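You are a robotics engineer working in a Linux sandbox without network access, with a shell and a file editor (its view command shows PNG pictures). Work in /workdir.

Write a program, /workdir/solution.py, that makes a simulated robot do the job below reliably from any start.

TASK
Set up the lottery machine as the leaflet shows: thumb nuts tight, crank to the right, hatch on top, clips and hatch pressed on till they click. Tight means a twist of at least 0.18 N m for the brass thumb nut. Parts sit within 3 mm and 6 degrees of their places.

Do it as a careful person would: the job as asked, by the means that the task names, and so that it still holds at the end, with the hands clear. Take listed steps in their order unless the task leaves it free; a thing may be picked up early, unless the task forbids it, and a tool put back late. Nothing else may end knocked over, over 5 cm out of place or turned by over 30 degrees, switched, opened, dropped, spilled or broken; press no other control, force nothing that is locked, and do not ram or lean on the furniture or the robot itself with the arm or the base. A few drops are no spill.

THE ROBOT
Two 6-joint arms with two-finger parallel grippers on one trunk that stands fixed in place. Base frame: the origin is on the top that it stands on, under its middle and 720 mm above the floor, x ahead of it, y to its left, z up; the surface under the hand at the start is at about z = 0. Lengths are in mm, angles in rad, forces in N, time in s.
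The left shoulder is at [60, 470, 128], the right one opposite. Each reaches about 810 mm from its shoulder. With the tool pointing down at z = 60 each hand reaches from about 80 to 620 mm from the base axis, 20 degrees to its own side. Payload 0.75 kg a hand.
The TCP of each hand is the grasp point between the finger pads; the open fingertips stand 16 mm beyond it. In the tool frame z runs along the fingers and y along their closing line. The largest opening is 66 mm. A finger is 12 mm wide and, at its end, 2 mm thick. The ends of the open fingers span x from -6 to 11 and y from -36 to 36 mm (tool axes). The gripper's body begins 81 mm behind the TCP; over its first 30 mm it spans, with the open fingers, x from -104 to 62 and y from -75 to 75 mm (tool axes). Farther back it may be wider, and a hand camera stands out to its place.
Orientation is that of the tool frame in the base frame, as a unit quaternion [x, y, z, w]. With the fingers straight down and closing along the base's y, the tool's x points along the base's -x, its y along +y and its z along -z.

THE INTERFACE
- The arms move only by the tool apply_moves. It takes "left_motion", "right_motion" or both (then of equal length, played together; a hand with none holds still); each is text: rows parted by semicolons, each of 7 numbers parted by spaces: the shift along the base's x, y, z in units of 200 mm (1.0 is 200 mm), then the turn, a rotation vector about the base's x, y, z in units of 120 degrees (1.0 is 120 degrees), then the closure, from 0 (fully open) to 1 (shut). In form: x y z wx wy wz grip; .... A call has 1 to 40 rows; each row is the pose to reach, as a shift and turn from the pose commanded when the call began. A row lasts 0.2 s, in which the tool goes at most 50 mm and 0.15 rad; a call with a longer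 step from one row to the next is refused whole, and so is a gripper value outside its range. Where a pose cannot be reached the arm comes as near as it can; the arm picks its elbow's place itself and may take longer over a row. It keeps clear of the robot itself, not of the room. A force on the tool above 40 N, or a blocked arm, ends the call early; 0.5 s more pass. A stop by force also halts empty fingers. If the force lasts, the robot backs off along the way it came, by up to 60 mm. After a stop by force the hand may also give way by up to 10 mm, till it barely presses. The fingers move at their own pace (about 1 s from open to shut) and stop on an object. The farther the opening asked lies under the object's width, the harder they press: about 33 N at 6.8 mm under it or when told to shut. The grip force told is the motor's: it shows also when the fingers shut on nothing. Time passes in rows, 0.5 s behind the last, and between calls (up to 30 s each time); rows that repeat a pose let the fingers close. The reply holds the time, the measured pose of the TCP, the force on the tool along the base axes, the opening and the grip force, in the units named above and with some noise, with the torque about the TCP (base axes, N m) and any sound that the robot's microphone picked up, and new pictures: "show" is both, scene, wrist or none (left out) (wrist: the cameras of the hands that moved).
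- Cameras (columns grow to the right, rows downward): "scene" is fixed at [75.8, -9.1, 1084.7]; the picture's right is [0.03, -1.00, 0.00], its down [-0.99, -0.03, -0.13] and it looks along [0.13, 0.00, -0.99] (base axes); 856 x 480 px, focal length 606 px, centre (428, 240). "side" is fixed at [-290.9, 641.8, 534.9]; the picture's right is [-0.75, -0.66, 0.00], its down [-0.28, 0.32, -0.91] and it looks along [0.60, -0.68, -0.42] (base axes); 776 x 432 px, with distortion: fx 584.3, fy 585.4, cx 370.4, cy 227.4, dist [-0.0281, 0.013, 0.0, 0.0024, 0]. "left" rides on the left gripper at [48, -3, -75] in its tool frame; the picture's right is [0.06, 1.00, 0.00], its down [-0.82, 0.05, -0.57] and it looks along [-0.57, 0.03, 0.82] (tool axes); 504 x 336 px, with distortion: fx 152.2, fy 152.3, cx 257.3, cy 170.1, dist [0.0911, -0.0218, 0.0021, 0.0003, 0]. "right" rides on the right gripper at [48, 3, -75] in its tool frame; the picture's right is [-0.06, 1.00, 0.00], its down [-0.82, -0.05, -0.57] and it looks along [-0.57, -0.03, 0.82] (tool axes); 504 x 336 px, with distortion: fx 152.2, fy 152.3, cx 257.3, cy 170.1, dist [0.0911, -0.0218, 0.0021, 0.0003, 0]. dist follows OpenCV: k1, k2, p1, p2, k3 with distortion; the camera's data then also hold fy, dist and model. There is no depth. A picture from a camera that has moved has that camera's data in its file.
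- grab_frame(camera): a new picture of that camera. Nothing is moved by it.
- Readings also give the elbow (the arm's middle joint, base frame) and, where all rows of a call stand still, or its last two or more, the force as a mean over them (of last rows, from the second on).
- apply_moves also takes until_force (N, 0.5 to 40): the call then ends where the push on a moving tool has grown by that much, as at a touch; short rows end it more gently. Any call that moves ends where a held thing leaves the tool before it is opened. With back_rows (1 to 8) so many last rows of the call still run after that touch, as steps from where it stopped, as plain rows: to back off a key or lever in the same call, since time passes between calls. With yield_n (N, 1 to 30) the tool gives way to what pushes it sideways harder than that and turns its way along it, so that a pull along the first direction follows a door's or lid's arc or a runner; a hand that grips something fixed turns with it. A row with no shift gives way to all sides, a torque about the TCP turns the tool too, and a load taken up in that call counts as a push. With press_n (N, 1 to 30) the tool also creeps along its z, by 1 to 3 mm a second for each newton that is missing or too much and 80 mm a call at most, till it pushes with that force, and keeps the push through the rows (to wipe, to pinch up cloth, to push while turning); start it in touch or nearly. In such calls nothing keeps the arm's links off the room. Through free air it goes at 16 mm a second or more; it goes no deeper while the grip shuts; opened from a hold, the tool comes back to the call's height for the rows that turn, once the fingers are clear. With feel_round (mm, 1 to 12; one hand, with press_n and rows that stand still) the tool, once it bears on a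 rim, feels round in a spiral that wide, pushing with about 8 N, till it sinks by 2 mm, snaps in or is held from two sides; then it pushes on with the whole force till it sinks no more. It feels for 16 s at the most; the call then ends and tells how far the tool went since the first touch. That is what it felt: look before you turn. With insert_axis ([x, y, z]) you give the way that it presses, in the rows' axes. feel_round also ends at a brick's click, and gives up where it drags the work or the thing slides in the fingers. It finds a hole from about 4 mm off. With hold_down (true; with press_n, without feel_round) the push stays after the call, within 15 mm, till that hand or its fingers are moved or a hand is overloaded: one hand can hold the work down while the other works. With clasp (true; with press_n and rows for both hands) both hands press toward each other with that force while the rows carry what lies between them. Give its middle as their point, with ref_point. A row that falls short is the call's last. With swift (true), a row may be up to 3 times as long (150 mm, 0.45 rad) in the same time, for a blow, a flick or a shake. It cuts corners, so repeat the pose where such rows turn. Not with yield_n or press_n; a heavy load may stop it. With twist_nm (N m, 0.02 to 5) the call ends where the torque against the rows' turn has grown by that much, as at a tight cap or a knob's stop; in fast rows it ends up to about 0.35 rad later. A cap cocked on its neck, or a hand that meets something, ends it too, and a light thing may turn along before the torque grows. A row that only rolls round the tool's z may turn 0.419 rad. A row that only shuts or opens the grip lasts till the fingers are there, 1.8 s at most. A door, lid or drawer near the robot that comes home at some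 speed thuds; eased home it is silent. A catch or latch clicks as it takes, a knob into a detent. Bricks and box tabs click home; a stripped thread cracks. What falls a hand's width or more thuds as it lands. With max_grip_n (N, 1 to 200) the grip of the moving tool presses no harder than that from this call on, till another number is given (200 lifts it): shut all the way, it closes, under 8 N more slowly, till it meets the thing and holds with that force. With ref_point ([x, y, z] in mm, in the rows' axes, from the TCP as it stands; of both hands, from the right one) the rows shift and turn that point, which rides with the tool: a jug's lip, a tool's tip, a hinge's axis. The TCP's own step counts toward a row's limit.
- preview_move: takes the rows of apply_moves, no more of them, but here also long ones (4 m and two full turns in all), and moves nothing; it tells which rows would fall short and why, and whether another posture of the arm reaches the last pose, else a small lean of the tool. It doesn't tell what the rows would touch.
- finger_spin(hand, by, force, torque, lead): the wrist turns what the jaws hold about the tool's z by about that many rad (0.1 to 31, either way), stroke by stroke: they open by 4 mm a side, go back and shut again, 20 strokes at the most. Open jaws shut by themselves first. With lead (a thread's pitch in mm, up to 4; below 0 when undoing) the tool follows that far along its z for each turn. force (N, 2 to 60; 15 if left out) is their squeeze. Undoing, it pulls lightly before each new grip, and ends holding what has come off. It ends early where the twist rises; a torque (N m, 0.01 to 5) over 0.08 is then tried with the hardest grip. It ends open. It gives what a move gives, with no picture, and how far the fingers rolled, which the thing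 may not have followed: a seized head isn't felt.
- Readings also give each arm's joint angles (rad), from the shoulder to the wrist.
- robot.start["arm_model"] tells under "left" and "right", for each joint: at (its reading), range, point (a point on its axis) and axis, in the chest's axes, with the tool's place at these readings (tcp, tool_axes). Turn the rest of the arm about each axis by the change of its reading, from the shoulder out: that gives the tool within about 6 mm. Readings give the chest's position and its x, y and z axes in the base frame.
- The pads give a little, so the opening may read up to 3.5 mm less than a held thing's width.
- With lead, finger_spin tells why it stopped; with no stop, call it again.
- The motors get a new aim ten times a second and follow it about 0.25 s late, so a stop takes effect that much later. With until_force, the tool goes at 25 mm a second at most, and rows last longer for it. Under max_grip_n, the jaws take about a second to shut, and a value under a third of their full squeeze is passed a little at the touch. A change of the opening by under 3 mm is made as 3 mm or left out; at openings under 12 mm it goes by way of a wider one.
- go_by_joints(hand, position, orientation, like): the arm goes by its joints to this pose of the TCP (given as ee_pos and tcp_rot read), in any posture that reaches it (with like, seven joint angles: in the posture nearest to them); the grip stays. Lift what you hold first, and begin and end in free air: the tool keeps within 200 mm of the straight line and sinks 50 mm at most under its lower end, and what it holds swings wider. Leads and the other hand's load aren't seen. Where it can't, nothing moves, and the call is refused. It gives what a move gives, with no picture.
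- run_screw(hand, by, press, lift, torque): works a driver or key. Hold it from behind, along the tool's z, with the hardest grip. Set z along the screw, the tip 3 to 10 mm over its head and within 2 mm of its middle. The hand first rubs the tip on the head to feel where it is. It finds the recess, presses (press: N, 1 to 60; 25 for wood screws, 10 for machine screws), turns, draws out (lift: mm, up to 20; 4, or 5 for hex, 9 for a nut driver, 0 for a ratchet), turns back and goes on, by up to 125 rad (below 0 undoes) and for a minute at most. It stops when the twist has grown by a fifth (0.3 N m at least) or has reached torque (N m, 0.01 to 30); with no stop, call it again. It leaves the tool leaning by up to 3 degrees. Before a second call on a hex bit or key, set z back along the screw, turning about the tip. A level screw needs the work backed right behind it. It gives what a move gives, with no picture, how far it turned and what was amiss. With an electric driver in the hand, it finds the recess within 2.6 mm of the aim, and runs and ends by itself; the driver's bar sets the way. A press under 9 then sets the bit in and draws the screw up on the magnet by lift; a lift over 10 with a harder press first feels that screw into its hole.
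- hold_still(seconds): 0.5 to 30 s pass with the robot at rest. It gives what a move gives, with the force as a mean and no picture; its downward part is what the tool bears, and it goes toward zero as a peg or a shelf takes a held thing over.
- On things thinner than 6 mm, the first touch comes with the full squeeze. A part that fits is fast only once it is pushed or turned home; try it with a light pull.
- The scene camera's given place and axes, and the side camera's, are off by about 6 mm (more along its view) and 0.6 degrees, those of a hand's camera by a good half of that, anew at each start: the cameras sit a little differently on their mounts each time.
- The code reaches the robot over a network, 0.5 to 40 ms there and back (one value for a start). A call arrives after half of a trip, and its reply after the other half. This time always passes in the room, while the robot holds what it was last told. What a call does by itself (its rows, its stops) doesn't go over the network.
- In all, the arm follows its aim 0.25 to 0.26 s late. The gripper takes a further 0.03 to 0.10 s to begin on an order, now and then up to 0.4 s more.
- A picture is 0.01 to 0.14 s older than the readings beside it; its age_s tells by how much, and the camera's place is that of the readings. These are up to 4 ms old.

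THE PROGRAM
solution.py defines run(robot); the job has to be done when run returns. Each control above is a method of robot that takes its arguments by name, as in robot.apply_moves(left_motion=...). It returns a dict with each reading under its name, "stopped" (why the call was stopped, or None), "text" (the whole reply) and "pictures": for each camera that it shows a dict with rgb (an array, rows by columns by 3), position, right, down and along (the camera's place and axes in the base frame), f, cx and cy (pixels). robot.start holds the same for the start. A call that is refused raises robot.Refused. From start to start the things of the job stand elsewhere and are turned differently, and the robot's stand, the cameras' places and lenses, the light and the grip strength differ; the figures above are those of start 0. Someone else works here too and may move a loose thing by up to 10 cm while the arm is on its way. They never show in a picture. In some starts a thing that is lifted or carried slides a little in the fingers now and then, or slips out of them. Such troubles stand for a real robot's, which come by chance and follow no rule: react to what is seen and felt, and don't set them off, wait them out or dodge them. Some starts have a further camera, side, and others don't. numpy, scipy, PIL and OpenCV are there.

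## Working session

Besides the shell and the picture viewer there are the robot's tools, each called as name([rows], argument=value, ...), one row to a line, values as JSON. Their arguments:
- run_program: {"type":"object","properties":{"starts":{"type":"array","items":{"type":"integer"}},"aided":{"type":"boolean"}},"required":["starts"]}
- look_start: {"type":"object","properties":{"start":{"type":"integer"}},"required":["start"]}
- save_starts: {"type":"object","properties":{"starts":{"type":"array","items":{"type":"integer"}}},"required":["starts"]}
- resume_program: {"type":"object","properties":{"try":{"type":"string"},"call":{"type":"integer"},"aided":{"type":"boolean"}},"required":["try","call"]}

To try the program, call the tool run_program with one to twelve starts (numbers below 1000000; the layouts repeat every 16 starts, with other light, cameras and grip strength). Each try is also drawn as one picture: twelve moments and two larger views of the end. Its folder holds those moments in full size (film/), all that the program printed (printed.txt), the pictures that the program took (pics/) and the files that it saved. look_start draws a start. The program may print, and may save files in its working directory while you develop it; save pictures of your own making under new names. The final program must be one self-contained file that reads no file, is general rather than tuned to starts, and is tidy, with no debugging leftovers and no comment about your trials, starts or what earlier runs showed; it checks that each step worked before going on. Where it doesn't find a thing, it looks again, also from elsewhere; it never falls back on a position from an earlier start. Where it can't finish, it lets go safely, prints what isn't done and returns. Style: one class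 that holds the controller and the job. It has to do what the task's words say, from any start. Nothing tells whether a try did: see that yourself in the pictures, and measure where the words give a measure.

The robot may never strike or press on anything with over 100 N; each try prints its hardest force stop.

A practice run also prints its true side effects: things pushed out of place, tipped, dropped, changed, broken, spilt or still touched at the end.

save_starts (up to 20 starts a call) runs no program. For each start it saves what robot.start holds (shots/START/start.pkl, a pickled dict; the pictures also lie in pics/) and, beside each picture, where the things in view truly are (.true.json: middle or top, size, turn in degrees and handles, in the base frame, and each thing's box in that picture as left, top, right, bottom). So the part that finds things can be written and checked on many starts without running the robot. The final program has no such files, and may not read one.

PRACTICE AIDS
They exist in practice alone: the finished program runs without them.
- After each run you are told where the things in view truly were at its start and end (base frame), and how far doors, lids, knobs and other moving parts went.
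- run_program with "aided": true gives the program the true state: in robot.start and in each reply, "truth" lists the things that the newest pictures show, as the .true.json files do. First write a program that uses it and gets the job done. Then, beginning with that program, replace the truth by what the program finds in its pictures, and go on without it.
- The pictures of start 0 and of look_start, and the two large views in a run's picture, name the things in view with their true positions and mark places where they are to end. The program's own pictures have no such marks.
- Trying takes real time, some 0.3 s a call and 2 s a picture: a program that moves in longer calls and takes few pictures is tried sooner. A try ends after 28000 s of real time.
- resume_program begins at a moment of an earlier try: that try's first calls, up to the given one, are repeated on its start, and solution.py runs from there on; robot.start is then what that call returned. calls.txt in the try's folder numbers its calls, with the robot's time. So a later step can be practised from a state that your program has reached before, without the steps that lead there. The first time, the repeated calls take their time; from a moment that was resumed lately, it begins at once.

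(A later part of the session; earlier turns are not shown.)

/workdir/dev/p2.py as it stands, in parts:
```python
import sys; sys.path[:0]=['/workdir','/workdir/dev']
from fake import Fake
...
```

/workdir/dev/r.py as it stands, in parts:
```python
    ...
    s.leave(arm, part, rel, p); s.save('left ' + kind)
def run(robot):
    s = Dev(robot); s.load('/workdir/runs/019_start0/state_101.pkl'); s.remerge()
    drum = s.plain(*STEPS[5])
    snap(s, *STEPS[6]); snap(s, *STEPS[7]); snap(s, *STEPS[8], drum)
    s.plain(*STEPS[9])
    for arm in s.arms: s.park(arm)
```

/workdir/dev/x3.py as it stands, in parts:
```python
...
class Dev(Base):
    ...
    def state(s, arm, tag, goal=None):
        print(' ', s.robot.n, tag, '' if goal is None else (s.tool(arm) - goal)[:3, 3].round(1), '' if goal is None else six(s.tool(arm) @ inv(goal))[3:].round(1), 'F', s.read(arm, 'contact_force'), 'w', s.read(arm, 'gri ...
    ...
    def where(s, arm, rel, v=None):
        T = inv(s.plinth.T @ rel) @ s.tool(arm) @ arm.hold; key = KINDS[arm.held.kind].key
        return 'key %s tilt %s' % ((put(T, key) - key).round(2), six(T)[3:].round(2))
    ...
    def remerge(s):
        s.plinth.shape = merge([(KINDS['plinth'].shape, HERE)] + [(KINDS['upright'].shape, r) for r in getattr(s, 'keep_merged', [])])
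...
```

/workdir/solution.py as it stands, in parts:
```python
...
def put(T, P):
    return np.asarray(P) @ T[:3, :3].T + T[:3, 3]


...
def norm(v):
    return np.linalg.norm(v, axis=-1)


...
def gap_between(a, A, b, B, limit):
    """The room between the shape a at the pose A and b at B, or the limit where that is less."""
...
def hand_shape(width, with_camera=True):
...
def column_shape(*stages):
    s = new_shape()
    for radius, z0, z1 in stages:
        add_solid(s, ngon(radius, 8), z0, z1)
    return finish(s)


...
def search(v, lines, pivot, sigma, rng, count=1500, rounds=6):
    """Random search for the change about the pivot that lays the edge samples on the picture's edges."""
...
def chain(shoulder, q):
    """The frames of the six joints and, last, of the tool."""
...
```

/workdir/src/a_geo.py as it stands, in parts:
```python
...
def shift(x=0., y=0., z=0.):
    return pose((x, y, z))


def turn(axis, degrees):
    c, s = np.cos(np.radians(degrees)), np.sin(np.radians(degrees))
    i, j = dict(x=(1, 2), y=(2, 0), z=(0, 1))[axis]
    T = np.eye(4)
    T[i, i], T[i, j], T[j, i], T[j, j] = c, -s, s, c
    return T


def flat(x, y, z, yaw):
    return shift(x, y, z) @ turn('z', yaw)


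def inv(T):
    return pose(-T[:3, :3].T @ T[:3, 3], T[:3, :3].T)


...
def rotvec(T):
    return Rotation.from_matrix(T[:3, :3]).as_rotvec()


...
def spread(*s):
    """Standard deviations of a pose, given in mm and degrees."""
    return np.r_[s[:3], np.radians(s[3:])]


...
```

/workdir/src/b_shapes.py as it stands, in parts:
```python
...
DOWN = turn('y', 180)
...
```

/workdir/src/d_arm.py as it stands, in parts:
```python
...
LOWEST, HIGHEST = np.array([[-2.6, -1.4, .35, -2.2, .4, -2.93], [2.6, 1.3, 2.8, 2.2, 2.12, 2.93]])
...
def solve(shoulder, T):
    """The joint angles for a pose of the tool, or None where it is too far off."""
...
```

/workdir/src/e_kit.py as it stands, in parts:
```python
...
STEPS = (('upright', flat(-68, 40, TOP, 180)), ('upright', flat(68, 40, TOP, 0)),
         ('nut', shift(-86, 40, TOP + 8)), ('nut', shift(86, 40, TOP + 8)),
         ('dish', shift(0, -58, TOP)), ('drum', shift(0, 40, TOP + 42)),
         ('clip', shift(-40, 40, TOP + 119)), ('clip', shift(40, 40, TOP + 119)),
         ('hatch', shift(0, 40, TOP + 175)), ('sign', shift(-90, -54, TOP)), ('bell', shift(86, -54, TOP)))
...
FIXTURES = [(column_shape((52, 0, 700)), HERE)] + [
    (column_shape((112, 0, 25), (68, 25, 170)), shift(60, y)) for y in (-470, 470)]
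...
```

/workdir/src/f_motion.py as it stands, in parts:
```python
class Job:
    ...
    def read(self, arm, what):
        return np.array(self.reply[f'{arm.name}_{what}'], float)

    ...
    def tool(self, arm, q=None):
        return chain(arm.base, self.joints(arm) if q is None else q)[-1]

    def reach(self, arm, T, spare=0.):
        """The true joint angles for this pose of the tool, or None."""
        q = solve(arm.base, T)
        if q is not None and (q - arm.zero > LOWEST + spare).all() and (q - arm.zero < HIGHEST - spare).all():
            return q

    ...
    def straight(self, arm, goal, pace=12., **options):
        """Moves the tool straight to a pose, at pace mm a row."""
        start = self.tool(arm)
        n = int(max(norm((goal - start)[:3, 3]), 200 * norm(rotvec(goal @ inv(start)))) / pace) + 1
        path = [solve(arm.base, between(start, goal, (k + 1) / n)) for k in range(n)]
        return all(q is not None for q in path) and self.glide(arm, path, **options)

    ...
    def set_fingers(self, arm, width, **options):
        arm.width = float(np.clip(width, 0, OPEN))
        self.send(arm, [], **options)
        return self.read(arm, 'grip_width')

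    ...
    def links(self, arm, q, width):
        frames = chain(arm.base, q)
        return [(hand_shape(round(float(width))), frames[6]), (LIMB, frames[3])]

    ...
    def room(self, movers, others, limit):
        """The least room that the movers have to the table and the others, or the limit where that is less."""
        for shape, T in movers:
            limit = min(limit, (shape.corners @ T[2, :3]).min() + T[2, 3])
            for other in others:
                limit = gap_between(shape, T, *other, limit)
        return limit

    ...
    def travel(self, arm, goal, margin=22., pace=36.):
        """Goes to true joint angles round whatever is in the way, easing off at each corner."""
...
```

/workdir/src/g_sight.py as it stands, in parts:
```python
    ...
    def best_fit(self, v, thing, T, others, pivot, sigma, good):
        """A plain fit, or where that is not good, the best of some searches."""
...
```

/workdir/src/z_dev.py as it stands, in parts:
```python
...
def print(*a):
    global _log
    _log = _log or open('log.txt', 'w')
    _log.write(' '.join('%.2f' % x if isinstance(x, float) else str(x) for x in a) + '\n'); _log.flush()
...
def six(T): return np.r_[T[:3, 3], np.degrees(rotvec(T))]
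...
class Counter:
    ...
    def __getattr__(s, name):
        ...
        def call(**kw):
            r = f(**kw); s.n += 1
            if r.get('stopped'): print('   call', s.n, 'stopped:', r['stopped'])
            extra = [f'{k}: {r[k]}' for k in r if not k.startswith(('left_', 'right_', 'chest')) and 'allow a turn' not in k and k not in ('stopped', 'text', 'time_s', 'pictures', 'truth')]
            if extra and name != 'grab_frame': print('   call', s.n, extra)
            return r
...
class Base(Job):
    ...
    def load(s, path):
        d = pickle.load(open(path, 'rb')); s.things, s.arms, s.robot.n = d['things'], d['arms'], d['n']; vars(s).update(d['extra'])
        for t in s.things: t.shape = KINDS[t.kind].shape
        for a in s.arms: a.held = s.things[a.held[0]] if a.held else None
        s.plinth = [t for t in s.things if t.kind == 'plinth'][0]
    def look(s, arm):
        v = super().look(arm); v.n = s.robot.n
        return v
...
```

View /workdir/tmp/m.png

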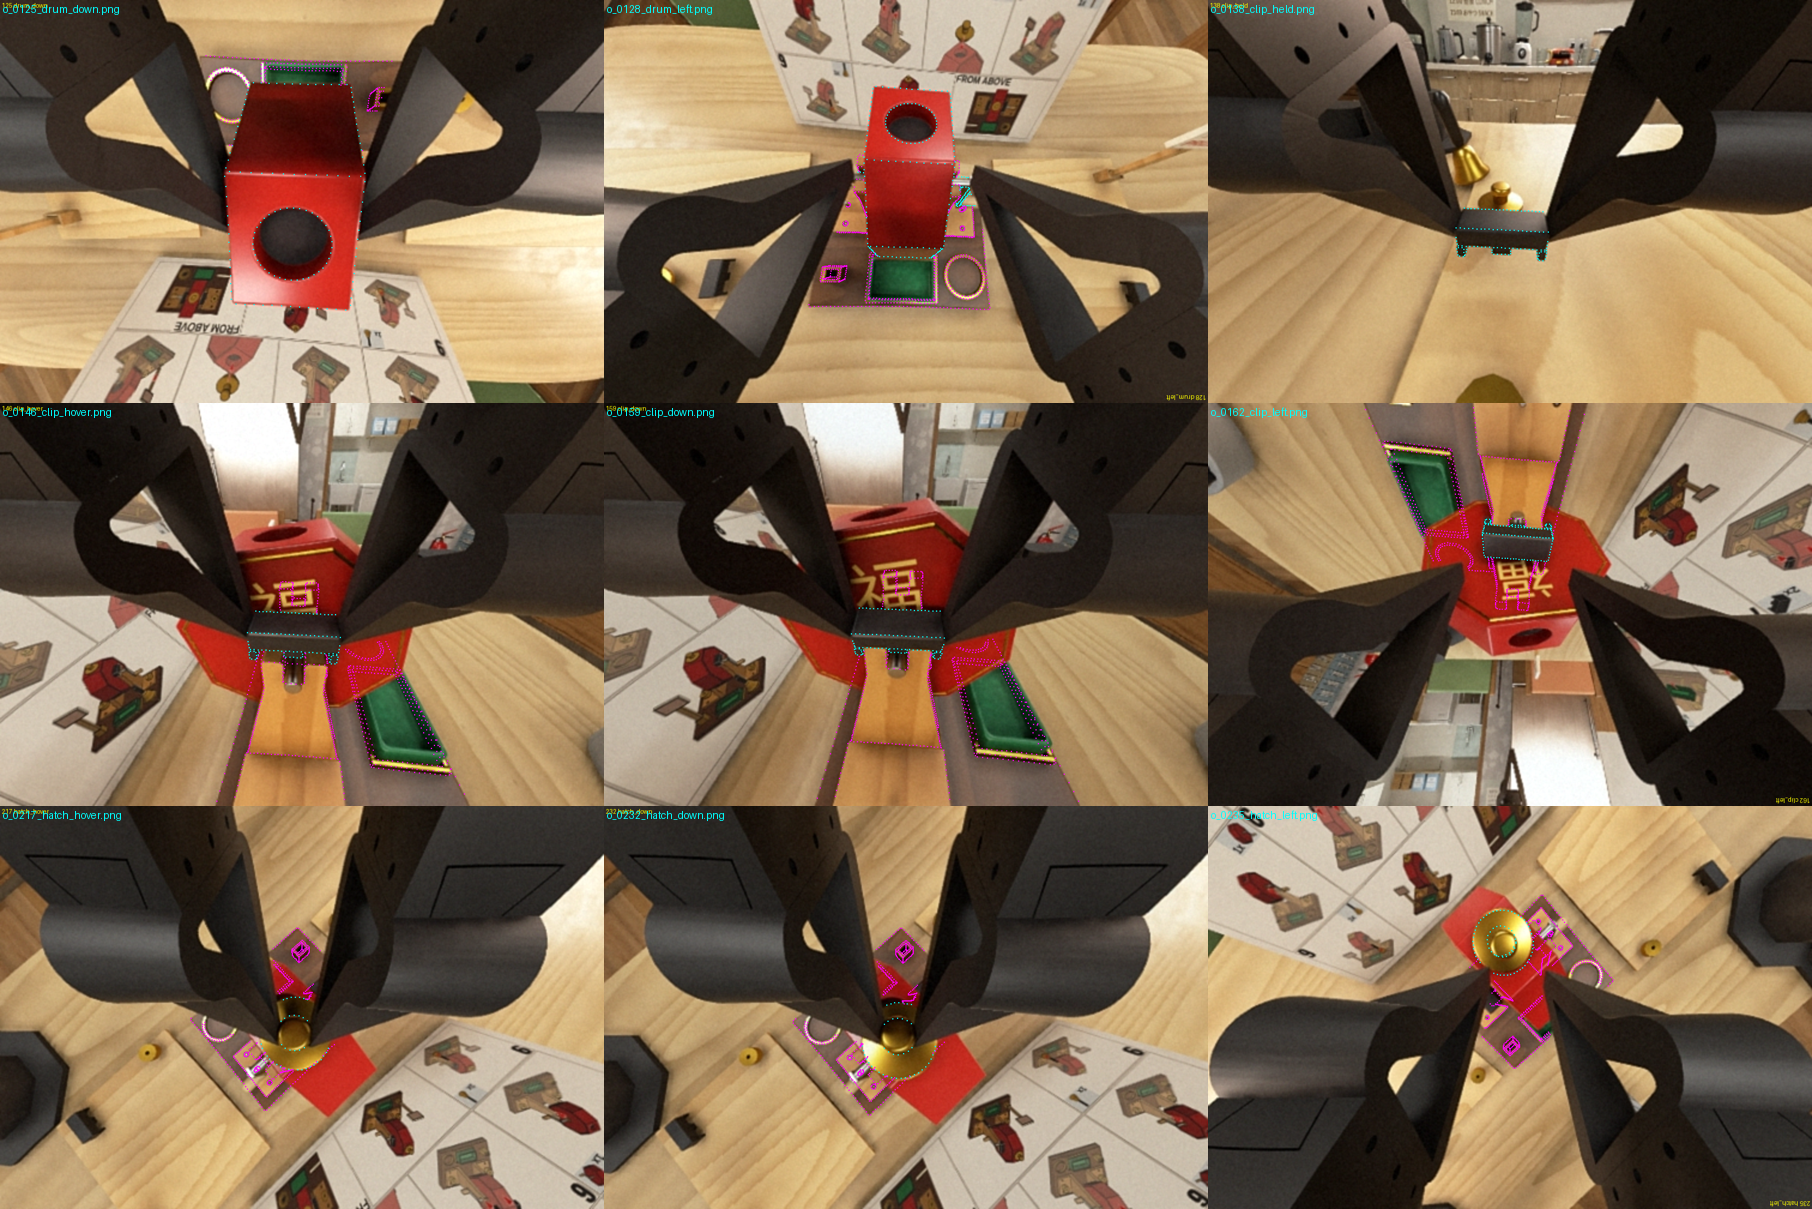

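View /workdir/runs/020_start0/film.png

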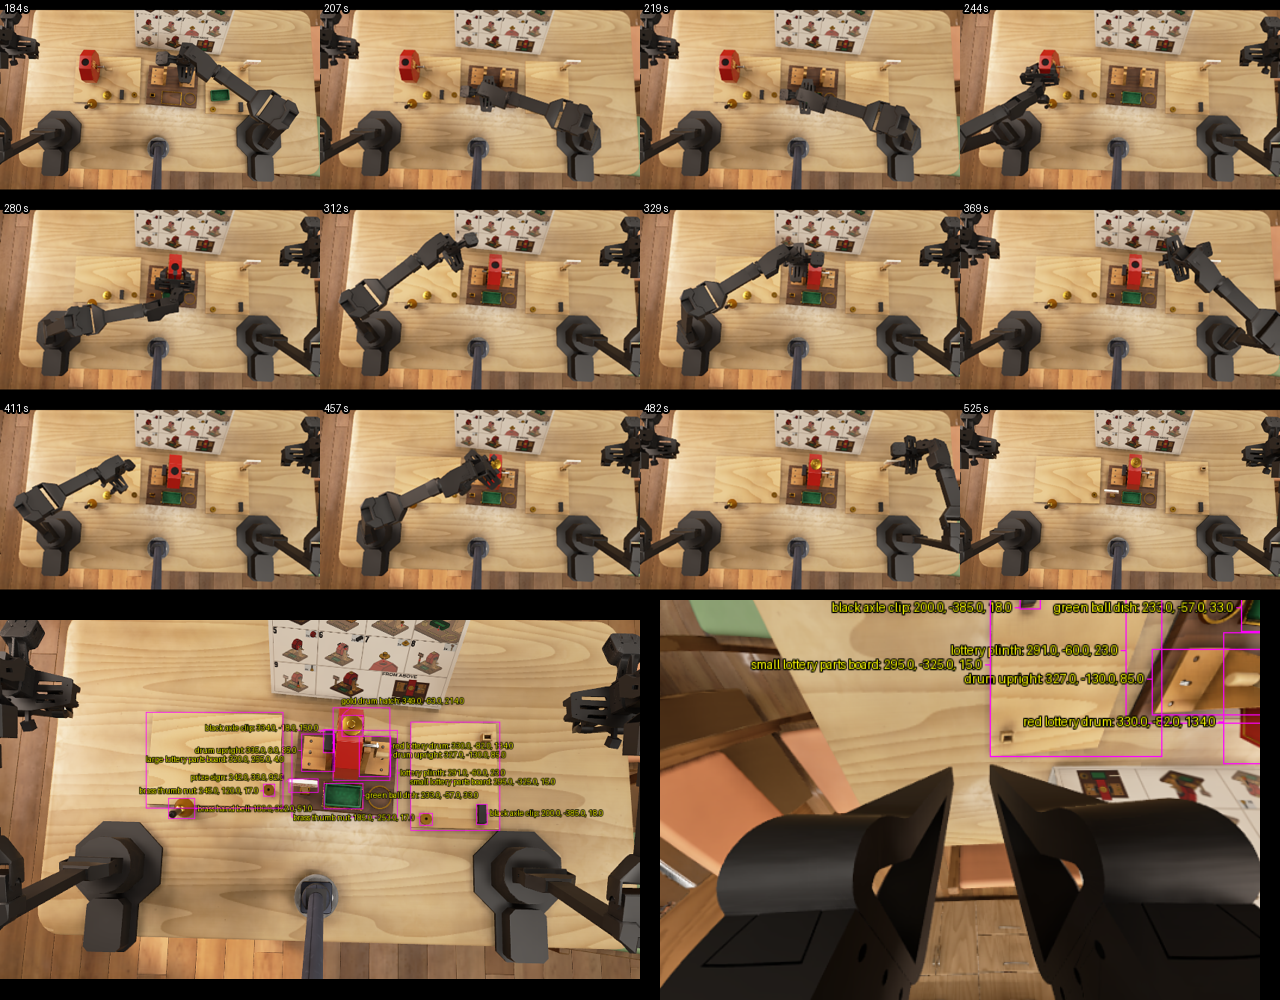

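```bash
cd /workdir; cp dev/r.py dev/old/r_snap.py; python3 - <<'EOF'
p='src/z_dev.py'; t=open(p).read()
t=t.replace("and 'allow a turn' not in k and","and 'allow a turn' not in k and 'stops so far' not in k and k != r.get('stopped') and")
open(p,'w').write(t)
p='dev/r.py'; t=open(p).read()
i=t.index("def run(robot)")
t=t[:i]+'''def run(robot):
    s = Dev(robot); s.load('/workdir/runs/020_start0/state_120.pkl'); s.remerge()
    arm = s.arms[0]; part = arm.held; rel = STEPS[5][1]
    def aim(up, a=0): return s.plinth.T @ shift(z=up) @ rel @ shift(z=70) @ turn('x', a) @ shift(z=-70) @ inv(arm.hold)
    def angle(tag):
        v = s.look(arm); tr = [t for t in s.reply['truth'] if 'lottery drum' in t['name']][0]
        P = s.plinth.T @ rel @ shift(z=70)
        f = s.best_fit(v, part, part.T, [v.hand], P, spread(1.5, .7, .5, 10, .3, .3), .7); part.T = f.T
        print(s.robot.n, tag, s.reply['time_s'], 'tilt', tr['tilt'], tr['centre'], 'seen', six(inv(P) @ f.T @ shift(z=70)), 'score', f.score)
    for up in (14, 8, 3, 0): s.straight(arm, aim(up), 3, free=False)
    s.state(arm, s.where(arm, rel)); part.T = s.tool(arm) @ arm.hold; angle('held')
    s.set_fingers(arm, 64); angle('open'); s.robot.hold_still(seconds=2); angle('wait')
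    s.straight(arm, aim(0) @ shift(z=-40), 8, free=False); angle('away'); s.robot.hold_still(seconds=3); angle('wait')
    s.straight(arm, aim(0), 8, free=False); s.set_fingers(arm, 0); angle('gripped')
    for a in (6, 12): s.straight(arm, aim(0, a), 4, free=False)
    angle('turned'); s.set_fingers(arm, 64)
    for k in range(4): angle('open'); s.robot.hold_still(seconds=.7)
    arm.held = None; s.straight(arm, s.tool(arm) @ shift(z=-40), 8); angle('away')
    arm = s.arms[1]; s.travel(arm, s.reach(arm, shift(260, -400, 150) @ DOWN)); out = []
    while len(out) < 150:
        r, az, z, yaw, tilt = s.rng.uniform((110, -30, 20, -180, -35), (250, 90, 60, 180, 35))
        T = flat(60, -470, z, az) @ shift(r) @ turn('z', yaw) @ turn('y', tilt) @ DOWN
        q = solve(arm.shoulder, T)
        if q is None or (q < LOWEST).any() or (q > HIGHEST).any(): continue
        if not -25 < s.room(s.links(arm, q + arm.zero, 50), FIXTURES, 70) < 70 and len(out) % 10: continue
        rows = [np.r_[(X - arm.command)[:3, 3] / 200, rotvec(X @ inv(arm.command)) / np.radians(120), .2] for X in (shift(80, 30, 60) @ T, T)]
        try: text = s.robot.robot.preview_move(right_motion=';'.join(' '.join('%.5f' % x for x in row) for row in rows))['text']
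        except Exception as e: text = str(e)
        out.append((T, q, text))
    pickle.dump(out, open('preview.pkl', 'wb'))
'''
open(p,'w').write(t)
EOF
./mk dev/x3.py dev/r.py
```

```text
(no output)
```

resume_program(try="020_start0", call=120, aided=true)

```text
start 0: the program ran to its end; ended at 319 s after 181 calls; force stops 0; side effects: none; picture: runs/021_start0/film.png
truly, at the start (base frame, mm): lottery plinth middle [291.0, -60.0, 23.0], turned -93.0 degrees; drum upright middle [380.0, 138.0, 71.0], turned 90.0 degrees; drum upright middle [380.0, -278.0, 71.0], turned -90.0 degrees; red lottery drum middle [362.0, 299.0, 78.0], turned -90.0 degrees; green ball dish middle [253.0, -286.0, 19.0], turned -85.0 degrees; prize sign middle [385.0, -400.0, 78.0], turned -90.0 degrees; brass hand bell middle [186.0, 322.0, 51.0], turned 81.0 degrees; brass thumb nut middle [245.0, 120.0, 17.0], turned -90.0 degrees; black axle clip middle [245.0, 180.0, 18.0], turned -90.0 degrees; brass thumb nut middle [185.0, -253.0, 17.0], turned -35.0 degrees; black axle clip middle [200.0, -385.0, 18.0], turned -90.0 degrees; gold drum hatch middle [240.0, 250.0, 22.0], turned -90.0 degrees; large lottery parts board middle [320.0, 255.0, 4.0], turned -90.0 degrees; lottery machine leaflet middle [571.0, -92.0, 133.0], turned -94.0 degrees; small lottery parts board middle [295.0, -325.0, 15.0], turned -90.0 degrees
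truly, at the end (base frame, mm): lottery plinth middle [291.0, -60.0, 23.0], turned -93.0 degrees; drum upright middle [335.0, 5.0, 85.0], turned 87.0 degrees; drum upright middle [328.0, -130.0, 85.0], turned -93.0 degrees; red lottery drum middle [330.0, -84.0, 134.0], turned -93.0 degrees; green ball dish middle [233.0, -57.0, 33.0], turned -94.0 degrees; prize sign middle [385.0, -400.0, 78.0], turned -90.0 degrees; brass hand bell middle [186.0, 322.0, 51.0], turned 81.0 degrees; brass thumb nut middle [245.0, 120.0, 17.0], turned -90.0 degrees; black axle clip middle [245.0, 180.0, 18.0], turned -90.0 degrees; brass thumb nut middle [185.0, -253.0, 17.0], turned -35.0 degrees; black axle clip middle [200.0, -385.0, 18.0], turned -90.0 degrees; gold drum hatch middle [240.0, 250.0, 22.0], turned -90.0 degrees; small lottery parts board middle [295.0, -325.0, 15.0], turned -90.0 degrees; lottery machine leaflet middle [571.0, -92.0, 133.0], turned -94.0 degrees; large lottery parts board middle [320.0, 255.0, 4.0], turned -90.0 degrees
```

```bash
cd /workdir/runs/021_start0; cut -c1-170 log.txt; python3 -c "
import pickle,collections,re
o=pickle.load(open('preview.pkl','rb'))
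for k,n in collections.Counter(re.sub(r'[-\d.]+','#',t)[:400] for T,q,t in o).most_common(8): print(n,k)"
```

```text
  124 key [0.14 0.14 1.11] tilt [ 0.06 -0.29  0.21]   F [  2.6 -11.1  -1.1] w 51.6 33.3
125 held 278.10 tilt 0 [330.0, -83.0, 135.0] seen [ 0.19  0.21  1.15  0.16 -0.31  0.2 ] score 0.74
127 open 279.70 tilt 10 [331.0, -83.0, 134.0] seen [ 0.07  0.87 -0.54 -9.42 -0.25  0.24] score 0.70
129 wait 283.30 tilt 10 [331.0, -83.0, 134.0] seen [-0.14  1.13 -0.6  -9.33 -0.2   0.28] score 0.72
131 away 286.00 tilt 10 [331.0, -83.0, 134.0] seen [ -0.12   0.6   -0.72 -10.14  -0.09   0.27] score 0.63
133 wait 290.60 tilt 10 [331.0, -83.0, 134.0] seen [ -0.2    0.46  -0.71 -10.21   0.01   0.24] score 0.64
136 gripped 295.30 tilt 10 [330.0, -82.0, 134.0] seen [-0.61  1.13 -0.7  -9.56  0.02  0.16] score 0.75
139 turned 300.00 tilt 2 [331.0, -85.0, 134.0] seen [ 1.46  1.57 -0.32  2.52  0.2   0.05] score 0.71
141 open 301.80 tilt 11 [330.0, -84.0, 134.0] seen [ 1.32  0.89 -0.26 10.5   0.14  0.12] score 0.74
143 open 304.00 tilt 11 [330.0, -84.0, 134.0] seen [ 1.34  0.82 -0.34 11.4   0.1   0.1 ] score 0.72
145 open 305.90 tilt 11 [330.0, -84.0, 134.0] seen [ 1.45  0.93 -0.47 11.29  0.08  0.09] score 0.72
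147 open 307.90 tilt 11 [330.0, -84.0, 134.0] seen [ 1.46  0.9  -0.47 11.27  0.05  0.11] score 0.73
150 away 312.00 tilt 11 [330.0, -84.0, 134.0] seen [ 1.47  0.7  -0.46 11.18  0.1  -0.04] score 0.65
87 every row is in reach
35 right hand would fall short: row # (row #: the arm would meet the robot's body; short by # mm and # rad; no clear posture reaches the last pose from here)
21 right hand would fall short: row # (row #: the arm would meet the robot's body; short by # mm and # rad; no clear posture reaches the last pose from here; it does with the tool turned by [#, #, #] rad about the base axes)
4 right hand would fall short: row #, # (row #: joint # at its end (# is at the shoulder); short by # mm and # rad; another posture of the arm reaches the last pose)
2 right hand would fall short: row #, # (row #: joint # at its end (# is at the shoulder); short by # mm and # rad; no clear posture reaches the last pose from here; it does with the tool turned by [#, #, #] rad about the base axes)
1 right hand would fall short: row # (row #: the arm would meet the other arm; short by # mm and # rad; another posture of the arm reaches the last pose)
```

```bash
cd /workdir/tmp; cat > ../dev/p3.py <<'EOF'
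import sys; sys.path[:0]=['/workdir','/workdir/dev']
from solution import *
from builtins import print
import re
o=pickle.load(open('/workdir/runs/021_start0/preview.pkl','rb'))
sh=np.array([60,-470,128.]); rows=[]
for T,q,t in o:
    if 'joint' in t or 'other arm' in t: continue
    bad='body' in t; m=re.search(r'short by ([\d.]+) mm',t)
    fr=chain(sh,q); B=shift(60,-470)
    g=[gap_between(hand_shape(53),T,c,B,200) for c in (column_shape((112,0,25)),column_shape((68,25,170)))]
    L=put(inv(T),(60,-470,60)); 
    rows.append((bad,float(m.group(1)) if m else 0,*g,norm(T[:2,3]-sh[:2]),T[2,3],*L,*q[[1,2,4]]))
rows=np.array(rows); rows=rows[np.argsort(rows[:,3])]
np.set_printoptions(precision=1,threshold=100000)
print(rows[rows[:,3]<110])
EOF
python3 ../dev/p3.py
```

```text
[[   1.    60.     8.7  -47.4  111.3   48.   -53.8  -89.5  -40.4   -0.6    2.7    1.2]
 [   1.    68.    -7.1  -25.9  121.5   27.1  -23.   114.8  -46.3   -0.3    2.7    1. ]
 [   1.    20.     2.9  -22.8  114.4   45.4  109.8  -21.8  -27.8   -0.6    2.7    1. ]
 [   1.    58.     0.5  -19.4  124.7   41.2  -53.4 -111.8  -23.5   -0.5    2.6    1. ]
 [   1.    52.     1.6  -18.6  126.1   45.    29.3 -121.   -24.8   -0.4    2.6    1. ]
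 [   1.    32.     4.   -16.9  121.4   41.6 -105.6  -62.    -9.    -0.4    2.5    1. ]
 [   1.    34.    17.7  -16.2  134.5   58.   -44.2  123.6  -29.1   -0.3    2.6    1.2]
 [   1.    46.    18.4  -15.7  114.4   59.4  -75.9  -85.4   -6.1   -0.6    2.6    1.1]
 [   1.    46.     0.7  -12.7  133.4   33.8  -59.2 -117.6  -33.7   -0.4    2.6    0.9]
 [   1.    39.    18.1  -11.3  131.    59.6  -46.6  122.4   -1.2   -0.5    2.5    1.1]
 [   0.     0.    37.5  -10.6  164.6   59.1  138.1  -52.1  -72.8   -0.7    2.7    0.8]
 [   1.    32.     5.4  -10.5  118.1   46.9  118.     7.7  -12.1   -0.5    2.6    1. ]
 [   1.    23.    44.4   -7.6  206.8   39.3 -161.8  -71.8 -108.9   -0.3    2.6    0.5]
 [   1.    33.    14.    -7.   115.    57.9  -83.4   79.2    2.4   -0.5    2.5    1.1]
 [   1.    10.    14.5   -6.9  134.2   39.8  127.1   31.   -36.1   -0.5    2.6    0.9]
 [   1.    44.    -2.8   -6.2  136.5   23.5  -45.4 -128.9  -36.1   -0.3    2.6    0.9]
 [   1.    46.    16.    -5.3  125.5   56.8   32.7 -121.     6.9   -0.3    2.5    1.2]
 [   1.    56.    -5.6   -5.1  130.    32.3   37.9  126.   -19.    -0.2    2.5    1. ]
 [   1.    28.    23.5   -5.   153.    57.7  -64.7  135.1  -31.2   -0.4    2.6    1. ]
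 [   0.     0.    34.6   -4.7  166.7   43.2  143.3  -33.9  -79.8   -0.6    2.7    0.6]
 [   1.    39.     6.5   -3.6  146.    29.8   65.5 -126.5  -43.9   -0.3    2.6    0.8]
 [   1.    46.    11.1   -3.4  128.1   49.6   11.9  127.9   -4.7   -0.1    2.5    1.2]
 [   1.    24.    14.4   -3.1  137.8   54.6  -87.4  105.8  -13.7   -0.5    2.5    1. ]
 [   1.    62.     3.6   -2.5  119.4   45.2   94.5  -72.9  -14.9   -0.5    2.6    1. ]
 [   1.    48.    -4.5   -2.5  130.5   23.7  -42.4 -126.1  -25.1   -0.2    2.5    1. ]
 [   1.    37.    -3.3   -2.2  133.4   30.1   93.5   88.   -47.    -0.4    2.7    0.8]
 [   1.    13.    12.1   -1.3  136.9   38.1  124.6  -46.   -40.    -0.5    2.6    0.9]
 [   1.    24.    15.4   -1.2  156.7   40.4   84.5 -124.1  -48.9   -0.4    2.6    0.9]
 [   1.    29.    12.    -0.8  133.6   52.8  -80.   107.    -6.1   -0.4    2.5    1. ]
 [   1.    33.     6.1   -0.4  162.6   22.5  -53.2 -136.   -80.7   -0.1    2.6    0.9]
 [   1.    13.    22.     1.3  160.4   47.1  131.3   73.4  -57.3   -0.5    2.6    0.8]
 [   0.     0.    19.1    2.4  143.6   48.5  138.4  -23.4  -32.6   -0.5    2.6    0.9]
 [   1.    37.     7.9    4.5  153.1   31.3   19.4 -147.3  -47.    -0.1    2.6    1. ]
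 [   1.    32.     6.1    5.4  143.    36.7   12.8  142.9  -20.5   -0.2    2.5    1. ]
 [   1.     7.    34.7    5.6  167.    58.1  -95.1 -130.   -44.1   -0.4    2.6    0.9]
 [   1.    48.    15.     5.6  136.3   54.2   13.1 -135.7    1.4   -0.1    2.5    1.2]
 [   1.    31.    13.5   10.5  112.6   57.2  -85.3  -66.4   31.7   -0.2    2.4    1.3]
 [   1.     9.    27.5   11.1  164.    41.8  133.9  -81.6  -51.6   -0.4    2.6    0.8]
 [   1.    32.     9.6   11.3  148.2   29.7   18.6  148.2  -24.2   -0.     2.5    1.1]
 [   1.    10.    22.6   11.8  156.1   59.3   47.3 -148.7   -3.8   -0.3    2.5    1. ]
 [   1.    25.     9.6   12.1  148.7   32.8  -34.7  146.6  -12.6   -0.     2.5    1.1]
 [   0.     0.    25.9   14.1  149.1   48.5  139.6   51.3  -15.2   -0.4    2.5    1. ]
 [   1.    22.     6.9   15.9  133.3   47.2   90.1   98.9    3.6   -0.3    2.5    1.1]
 [   1.    17.    17.1   16.1  157.7   38.4  -21.8  155.2  -27.8   -0.2    2.5    0.9]
 [   1.    13.    20.    16.7  158.8   53.   -93.6 -127.8  -13.7   -0.3    2.5    1. ]
 [   1.    13.    28.6   18.   174.8   47.4  -51.5 -160.4  -48.4   -0.1    2.5    1. ]
 [   1.    16.    13.6   18.8  176.3   21.4  -53.7  156.2  -72.8   -0.1    2.6    0.8]
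 [   1.    13.    12.7   19.   137.7   58.4  -69.9 -115.6   26.8   -0.1    2.4    1.2]
 [   1.     6.    17.5   19.8  172.    31.8   32.4 -164.2  -48.8   -0.1    2.5    0.9]
 [   1.    25.    20.2   19.9  163.6   35.9   70.3  146.7  -29.6   -0.2    2.5    0.9]
 [   1.    39.    -0.9   20.7  130.9   28.   118.6   63.9    4.4   -0.1    2.4    1.1]
 [   0.     0.    23.6   21.7  207.8   25.4  120.9 -117.7 -126.2   -0.2    2.7    0.6]
 [   1.    10.    17.9   22.3  160.3   41.9    9.9  160.3  -15.2   -0.1    2.4    1.1]
 [   0.     0.    22.3   22.6  144.4   48.2  144.6   -0.1    8.9   -0.2    2.4    1.1]
 [   1.     7.    26.7   23.1  188.6   33.7  -81.8 -152.7  -79.2   -0.1    2.6    0.8]
 [   0.     0.    36.5   23.4  202.6   36.7  111.2 -150.5  -80.9   -0.2    2.5    0.8]
 [   1.    12.    22.2   23.7  167.7   32.9  123.2 -108.4  -43.8   -0.3    2.5    0.8]
 [   1.    18.    19.5   25.   168.    23.2  -31.4 -167.2  -25.2    0.     2.4    1. ]
 [   0.     0.    63.2   25.1  240.3   26.1 -220.6  -40.6  -92.7   -0.1    2.4    0.5]
 [   0.     0.    19.9   25.4  170.5   22.4  -15.8 -170.2  -35.8   -0.1    2.5    0.8]
 [   0.     0.    16.    25.4  166.7   23.7    1.3  165.7  -40.5   -0.1    2.5    0.9]
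 [   0.     0.    49.1   25.6  178.6   56.8  168.6   46.8  -36.    -0.4    2.5    0.8]
 [   0.     0.    26.3   26.   207.6   26.9  156.    83.6 -113.5   -0.2    2.6    0.5]
 [   1.     4.    21.    26.7  171.7   39.    -0.  -171.2  -24.9   -0.     2.4    1.1]
 [   1.    25.     9.9   27.1  144.8   32.5  112.6  -94.5  -10.9   -0.2    2.5    1. ]
 [   0.     0.    55.3   27.3  241.5   50.9 -184.5 -119.2 -100.8   -0.2    2.5    0.6]
 [   0.     0.    14.5   27.8  154.7   20.5 -107.1  118.3    3.5    0.1    2.4    1.1]
 [   1.     9.    40.4   28.6  211.1   40.2 -132.7 -134.5  -96.1   -0.2    2.6    0.7]
 [   1.    13.    11.8   28.8  144.4   50.2  108.4  -95.    13.5   -0.2    2.4    1.1]
 [   0.     0.    38.1   29.6  184.7   25.5  160.4  -75.1  -62.8   -0.2    2.5    0.7]
 [   0.     0.    60.9   29.8  222.6   45.4 -180.8 -115.9  -60.6   -0.2    2.4    0.7]
 [   0.     0.    33.1   31.3  209.9   28.7  159.1 -103.   -95.5   -0.2    2.6    0.6]
 [   1.    10.     5.    32.5  140.4   26.   105.5  -95.5   24.6    0.1    2.3    1.2]
 [   0.     0.    43.2   33.3  211.5   35.5 -133.1 -152.9  -65.    -0.1    2.5    0.7]
 [   0.     0.    30.1   33.4  188.1   37.3   78.8  165.6  -47.7   -0.2    2.5    0.8]
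 [   0.     0.    32.1   35.1  178.6   29.8  -76.9  163.4  -13.1   -0.     2.4    0.9]
 [   0.     0.    34.2   35.1  177.8   57.4  -28.7 -175.1  -11.9   -0.2    2.4    1. ]
 [   0.     0.    15.2   35.1  148.3   31.4  128.5   78.8    8.6   -0.     2.4    1.1]
 [   0.     0.    21.2   35.3  161.    30.8 -126.7  -93.1   45.3    0.2    2.2    1.2]
 [   0.     0.    51.4   36.   194.6   37.8 -153.6 -120.9  -13.    -0.1    2.4    0.9]
 [   0.     0.    24.7   36.4  179.5   20.7   56.7  171.1  -35.7   -0.1    2.4    0.8]
 [   0.     0.    54.4   37.1  217.6   53.2 -141.9  156.1  -53.7   -0.2    2.4    0.8]
 [   0.     0.    45.9   37.5  207.    35.1  175.3   84.6  -74.7   -0.2    2.5    0.6]
 [   0.     0.    40.4   37.8  196.4   41.9  118.   144.4  -64.    -0.2    2.5    0.8]
 [   0.     0.    37.5   38.4  168.5   58.8 -129.1  -91.3   58.3    0.     2.2    1.3]
 [   0.     0.    24.    38.7  170.8   42.    45.9 -165.3    5.9    0.     2.3    1.2]
 [   0.     0.    35.7   39.4  179.5   57.2   74.8 -162.5   14.9   -0.1    2.3    1.1]
 [   0.     0.    30.3   40.4  184.7   29.5   12.6  184.7  -27.8   -0.     2.4    1. ]
 [   0.     0.    49.    41.5  209.4   43.2 -100.1  179.6  -42.8   -0.1    2.4    0.8]
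 [   0.     0.    41.9   42.3  221.7   33.2  179.2  101.3  -86.5   -0.2    2.5    0.6]
 [   0.     0.    30.7   42.6  187.1   40.6   14.2 -184.7  -32.4    0.     2.4    1.1]
 [   0.     0.    28.3   42.7  153.2   37.3  147.8  -22.6   40.4    0.1    2.3    1.2]
 [   0.     0.    33.1   43.   211.6   20.7  146.4  132.8  -85.    -0.1    2.5    0.6]
 [   0.     0.    65.3   43.3  220.9   49.7 -168.5  140.3  -29.1   -0.1    2.3    0.8]
 [   0.     0.    15.1   45.4  140.8   21.2  138.5  -16.1   43.2    0.2    2.3    1.2]
 [   0.     0.    44.1   45.5  187.1   59.8   32.8  184.2    4.6   -0.2    2.4    1. ]
 [   0.     0.    46.4   46.1  222.7   37.9  128.4  172.1  -62.8   -0.1    2.4    0.7]
 [   0.     0.    35.3   47.3  177.4   45.6  -86.5 -151.1   37.     0.1    2.2    1.2]
 [   0.     0.    42.1   49.2  182.6   45.9  -68.3 -167.7   27.8    0.1    2.2    1.2]
 [   0.     0.    45.7   50.3  193.5   39.1  -62.5 -183.7   15.7    0.2    2.2    1.2]
 [   0.     0.    46.    50.6  223.9   29.2  103.5 -190.6  -63.5   -0.     2.4    0.7]
 [   0.     0.    53.8   53.   221.3   41.8  151.9 -155.5  -45.4   -0.1    2.4    0.8]
 [   0.     0.    56.7   53.1  210.7   52.5 -103.2 -183.6    8.9   -0.     2.3    1. ]
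 [   0.     0.    39.8   54.7  200.9   20.8  -32.9 -200.3  -26.6    0.1    2.3    1. ]
 [   0.     0.    44.2   54.8  180.1   20.  -148.9  -95.    53.1    0.3    2.2    1.3]
 [   0.     0.    46.5   55.3  201.1   33.3  -24.6  198.8  -32.2   -0.1    2.4    0.8]
 [   0.     0.    58.3   55.6  179.7   38.6  180.4  -13.9   -2.1   -0.1    2.4    1. ]
 [   0.     0.    62.1   55.9  240.    38.6 -190.3 -144.2  -31.9    0.     2.3    0.8]
 [   0.     0.    67.3   56.1  216.5   55.6  202.4   65.9  -39.5   -0.2    2.4    0.8]
 [   0.     0.    65.7   57.5  199.4   51.3  195.   -30.5  -30.3   -0.2    2.4    0.8]
 [   0.     0.    48.2   59.6  195.5   56.   -72.4 -175.9   45.5    0.2    2.2    1.3]
 [   0.     0.    48.9   59.8  204.4   41.8  -11.3  204.3  -15.3   -0.     2.3    1. ]
 [   0.     0.    65.6   60.4  226.3   53.9  146.   172.1  -17.6   -0.1    2.3    0.9]
 [   0.     0.    41.2   61.3  209.6   21.9   24.3  208.7  -35.5    0.     2.4    0.8]
 [   0.     0.    60.9   62.6  233.3   47.   188.2  126.9  -55.3   -0.1    2.4    0.7]
 [   0.     0.    65.9   65.4  197.2   40.4  197.7   -8.3  -11.    -0.1    2.3    0.9]
 [   0.     0.    68.4   67.3  190.2   38.7  189.2  -20.8   20.1    0.     2.3    1.1]
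 [   0.     0.    58.8   67.9  214.8   48.8  -48.8  209.5   -2.2   -0.     2.3    1. ]
 [   0.     0.    63.5   70.3  230.4   47.5  151.9 -172.9  -16.4   -0.     2.3    0.9]
 [   0.     0.    62.    70.7  248.4   53.   112.   218.7  -37.2   -0.     2.3    0.8]
 [   0.     0.    62.1   70.9  218.2   39.1  159.6 -150.1    7.     0.1    2.2    1. ]
 [   0.     0.    64.2   71.8  218.1   53.1  -58.3 -209.3   20.7    0.1    2.2    1.2]
 [   0.     0.    58.1   72.2  231.1   33.5  217.8  -47.4  -66.5   -0.1    2.4    0.7]
 [   0.     0.    68.8   72.4  243.7   56.5   89.9  223.2  -39.    -0.     2.3    0.9]
 [   0.     0.    62.4   72.8  246.1   38.8  199.1  131.3  -64.3   -0.     2.3    0.7]
 [   0.     0.    69.    73.8  220.    43.4  -97.6 -197.    18.8    0.1    2.2    1.1]
 [   0.     0.    73.3   74.2  233.6   54.8  -84.1  217.9   -5.5   -0.     2.2    0.9]
 [   0.     0.    56.7   75.1  216.4   43.1  -18.1 -215.9  -12.8   -0.     2.3    0.9]
 [   0.     0.    51.9   77.7  202.3   37.3  162.1 -103.6   66.6    0.3    2.1    1.3]
 [   0.     0.    73.8   79.9  228.3   53.3  -49.  -222.5   16.6    0.1    2.2    1.1]
 [   0.     0.    87.2   82.4  242.1   48.1 -167.2 -164.1   62.     0.3    2.     1.2]
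 [   0.     0.    78.1   85.9  221.2   56.9  192.6  -90.5   60.5    0.1    2.1    1.2]
 [   0.     0.    65.9   86.2  214.9   51.7  177.7   78.    92.7    0.3    2.     1.4]
 [   0.     0.    94.1   87.   249.4   31.1 -170.9  165.1   81.2    0.4    1.9    1.3]
 [   0.     0.    69.8   87.9  206.9   21.9  192.9  -42.3   72.5    0.4    2.     1.3]
 [   0.     0.    75.2   89.7  248.2   30.6  183.3 -169.7    7.5    0.2    2.1    1. ]
 [   0.     0.    79.5   94.1  241.2   47.   -46.7  236.9    4.     0.1    2.2    1.1]
 [   0.     0.    69.9   94.1  249.6   22.5  232.9   74.9  -61.9    0.1    2.3    0.7]
 [   0.     0.    77.4  100.5  246.5   38.7  -54.7 -241.3    3.8    0.2    2.1    1.1]
 [   0.     0.    84.6  104.3  245.7   34.9   10.   245.5  -25.     0.1    2.2    0.8]
 [   0.     0.    77.   105.4  239.8   33.7  239.1  -30.2  -11.2    0.1    2.2    0.9]
 [   0.     0.    70.1  107.9  238.1   26.9  237.1    3.6  -39.8    0.     2.3    0.8]
 [   0.     0.    65.7  109.4  246.5   22.5  239.3  -60.   -35.9    0.1    2.2    0.8]]
```

```bash
cd /workdir; ls shots; cat dev/mont.py; python3 dev/mont.py tmp/m.png 3 0.75 $(for i in 0 1 2 3 4 5 6 7 8 9 10 11 12 13 14; do echo shots/$i/pics/000_scene.png; done)
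```

```text
0
1
10
11
12
13
14
15
2
3
4
5
6
7
8
9
import sys, glob
from PIL import Image, ImageDraw
def mont(files, out, cols=3, scale=1.0, rot=True, crop=None):
    ims=[]
    for f in files:
        im=Image.open(f).convert('RGB')
        if crop: im=im.crop(crop)
        if rot and ('left' in f.split('/')[-1] or 'right' in f.split('/')[-1]): im=im.rotate(180)
        im=im.resize((int(im.width*scale),int(im.height*scale)),Image.BICUBIC)
        ImageDraw.Draw(im).text((3,3),f.split('/')[-1],fill=(0,255,255))
        ims.append(im)
    w=max(i.width for i in ims); h=max(i.height for i in ims)
    W=Image.new('RGB',(w*cols,h*((len(ims)+cols-1)//cols)))
    for k,i in enumerate(ims): W.paste(i,((k%cols)*w,(k//cols)*h))
    W.save(out)
if __name__=='__main__':
    mont(sys.argv[4:],sys.argv[1],int(sys.argv[2]),float(sys.argv[3]))
```

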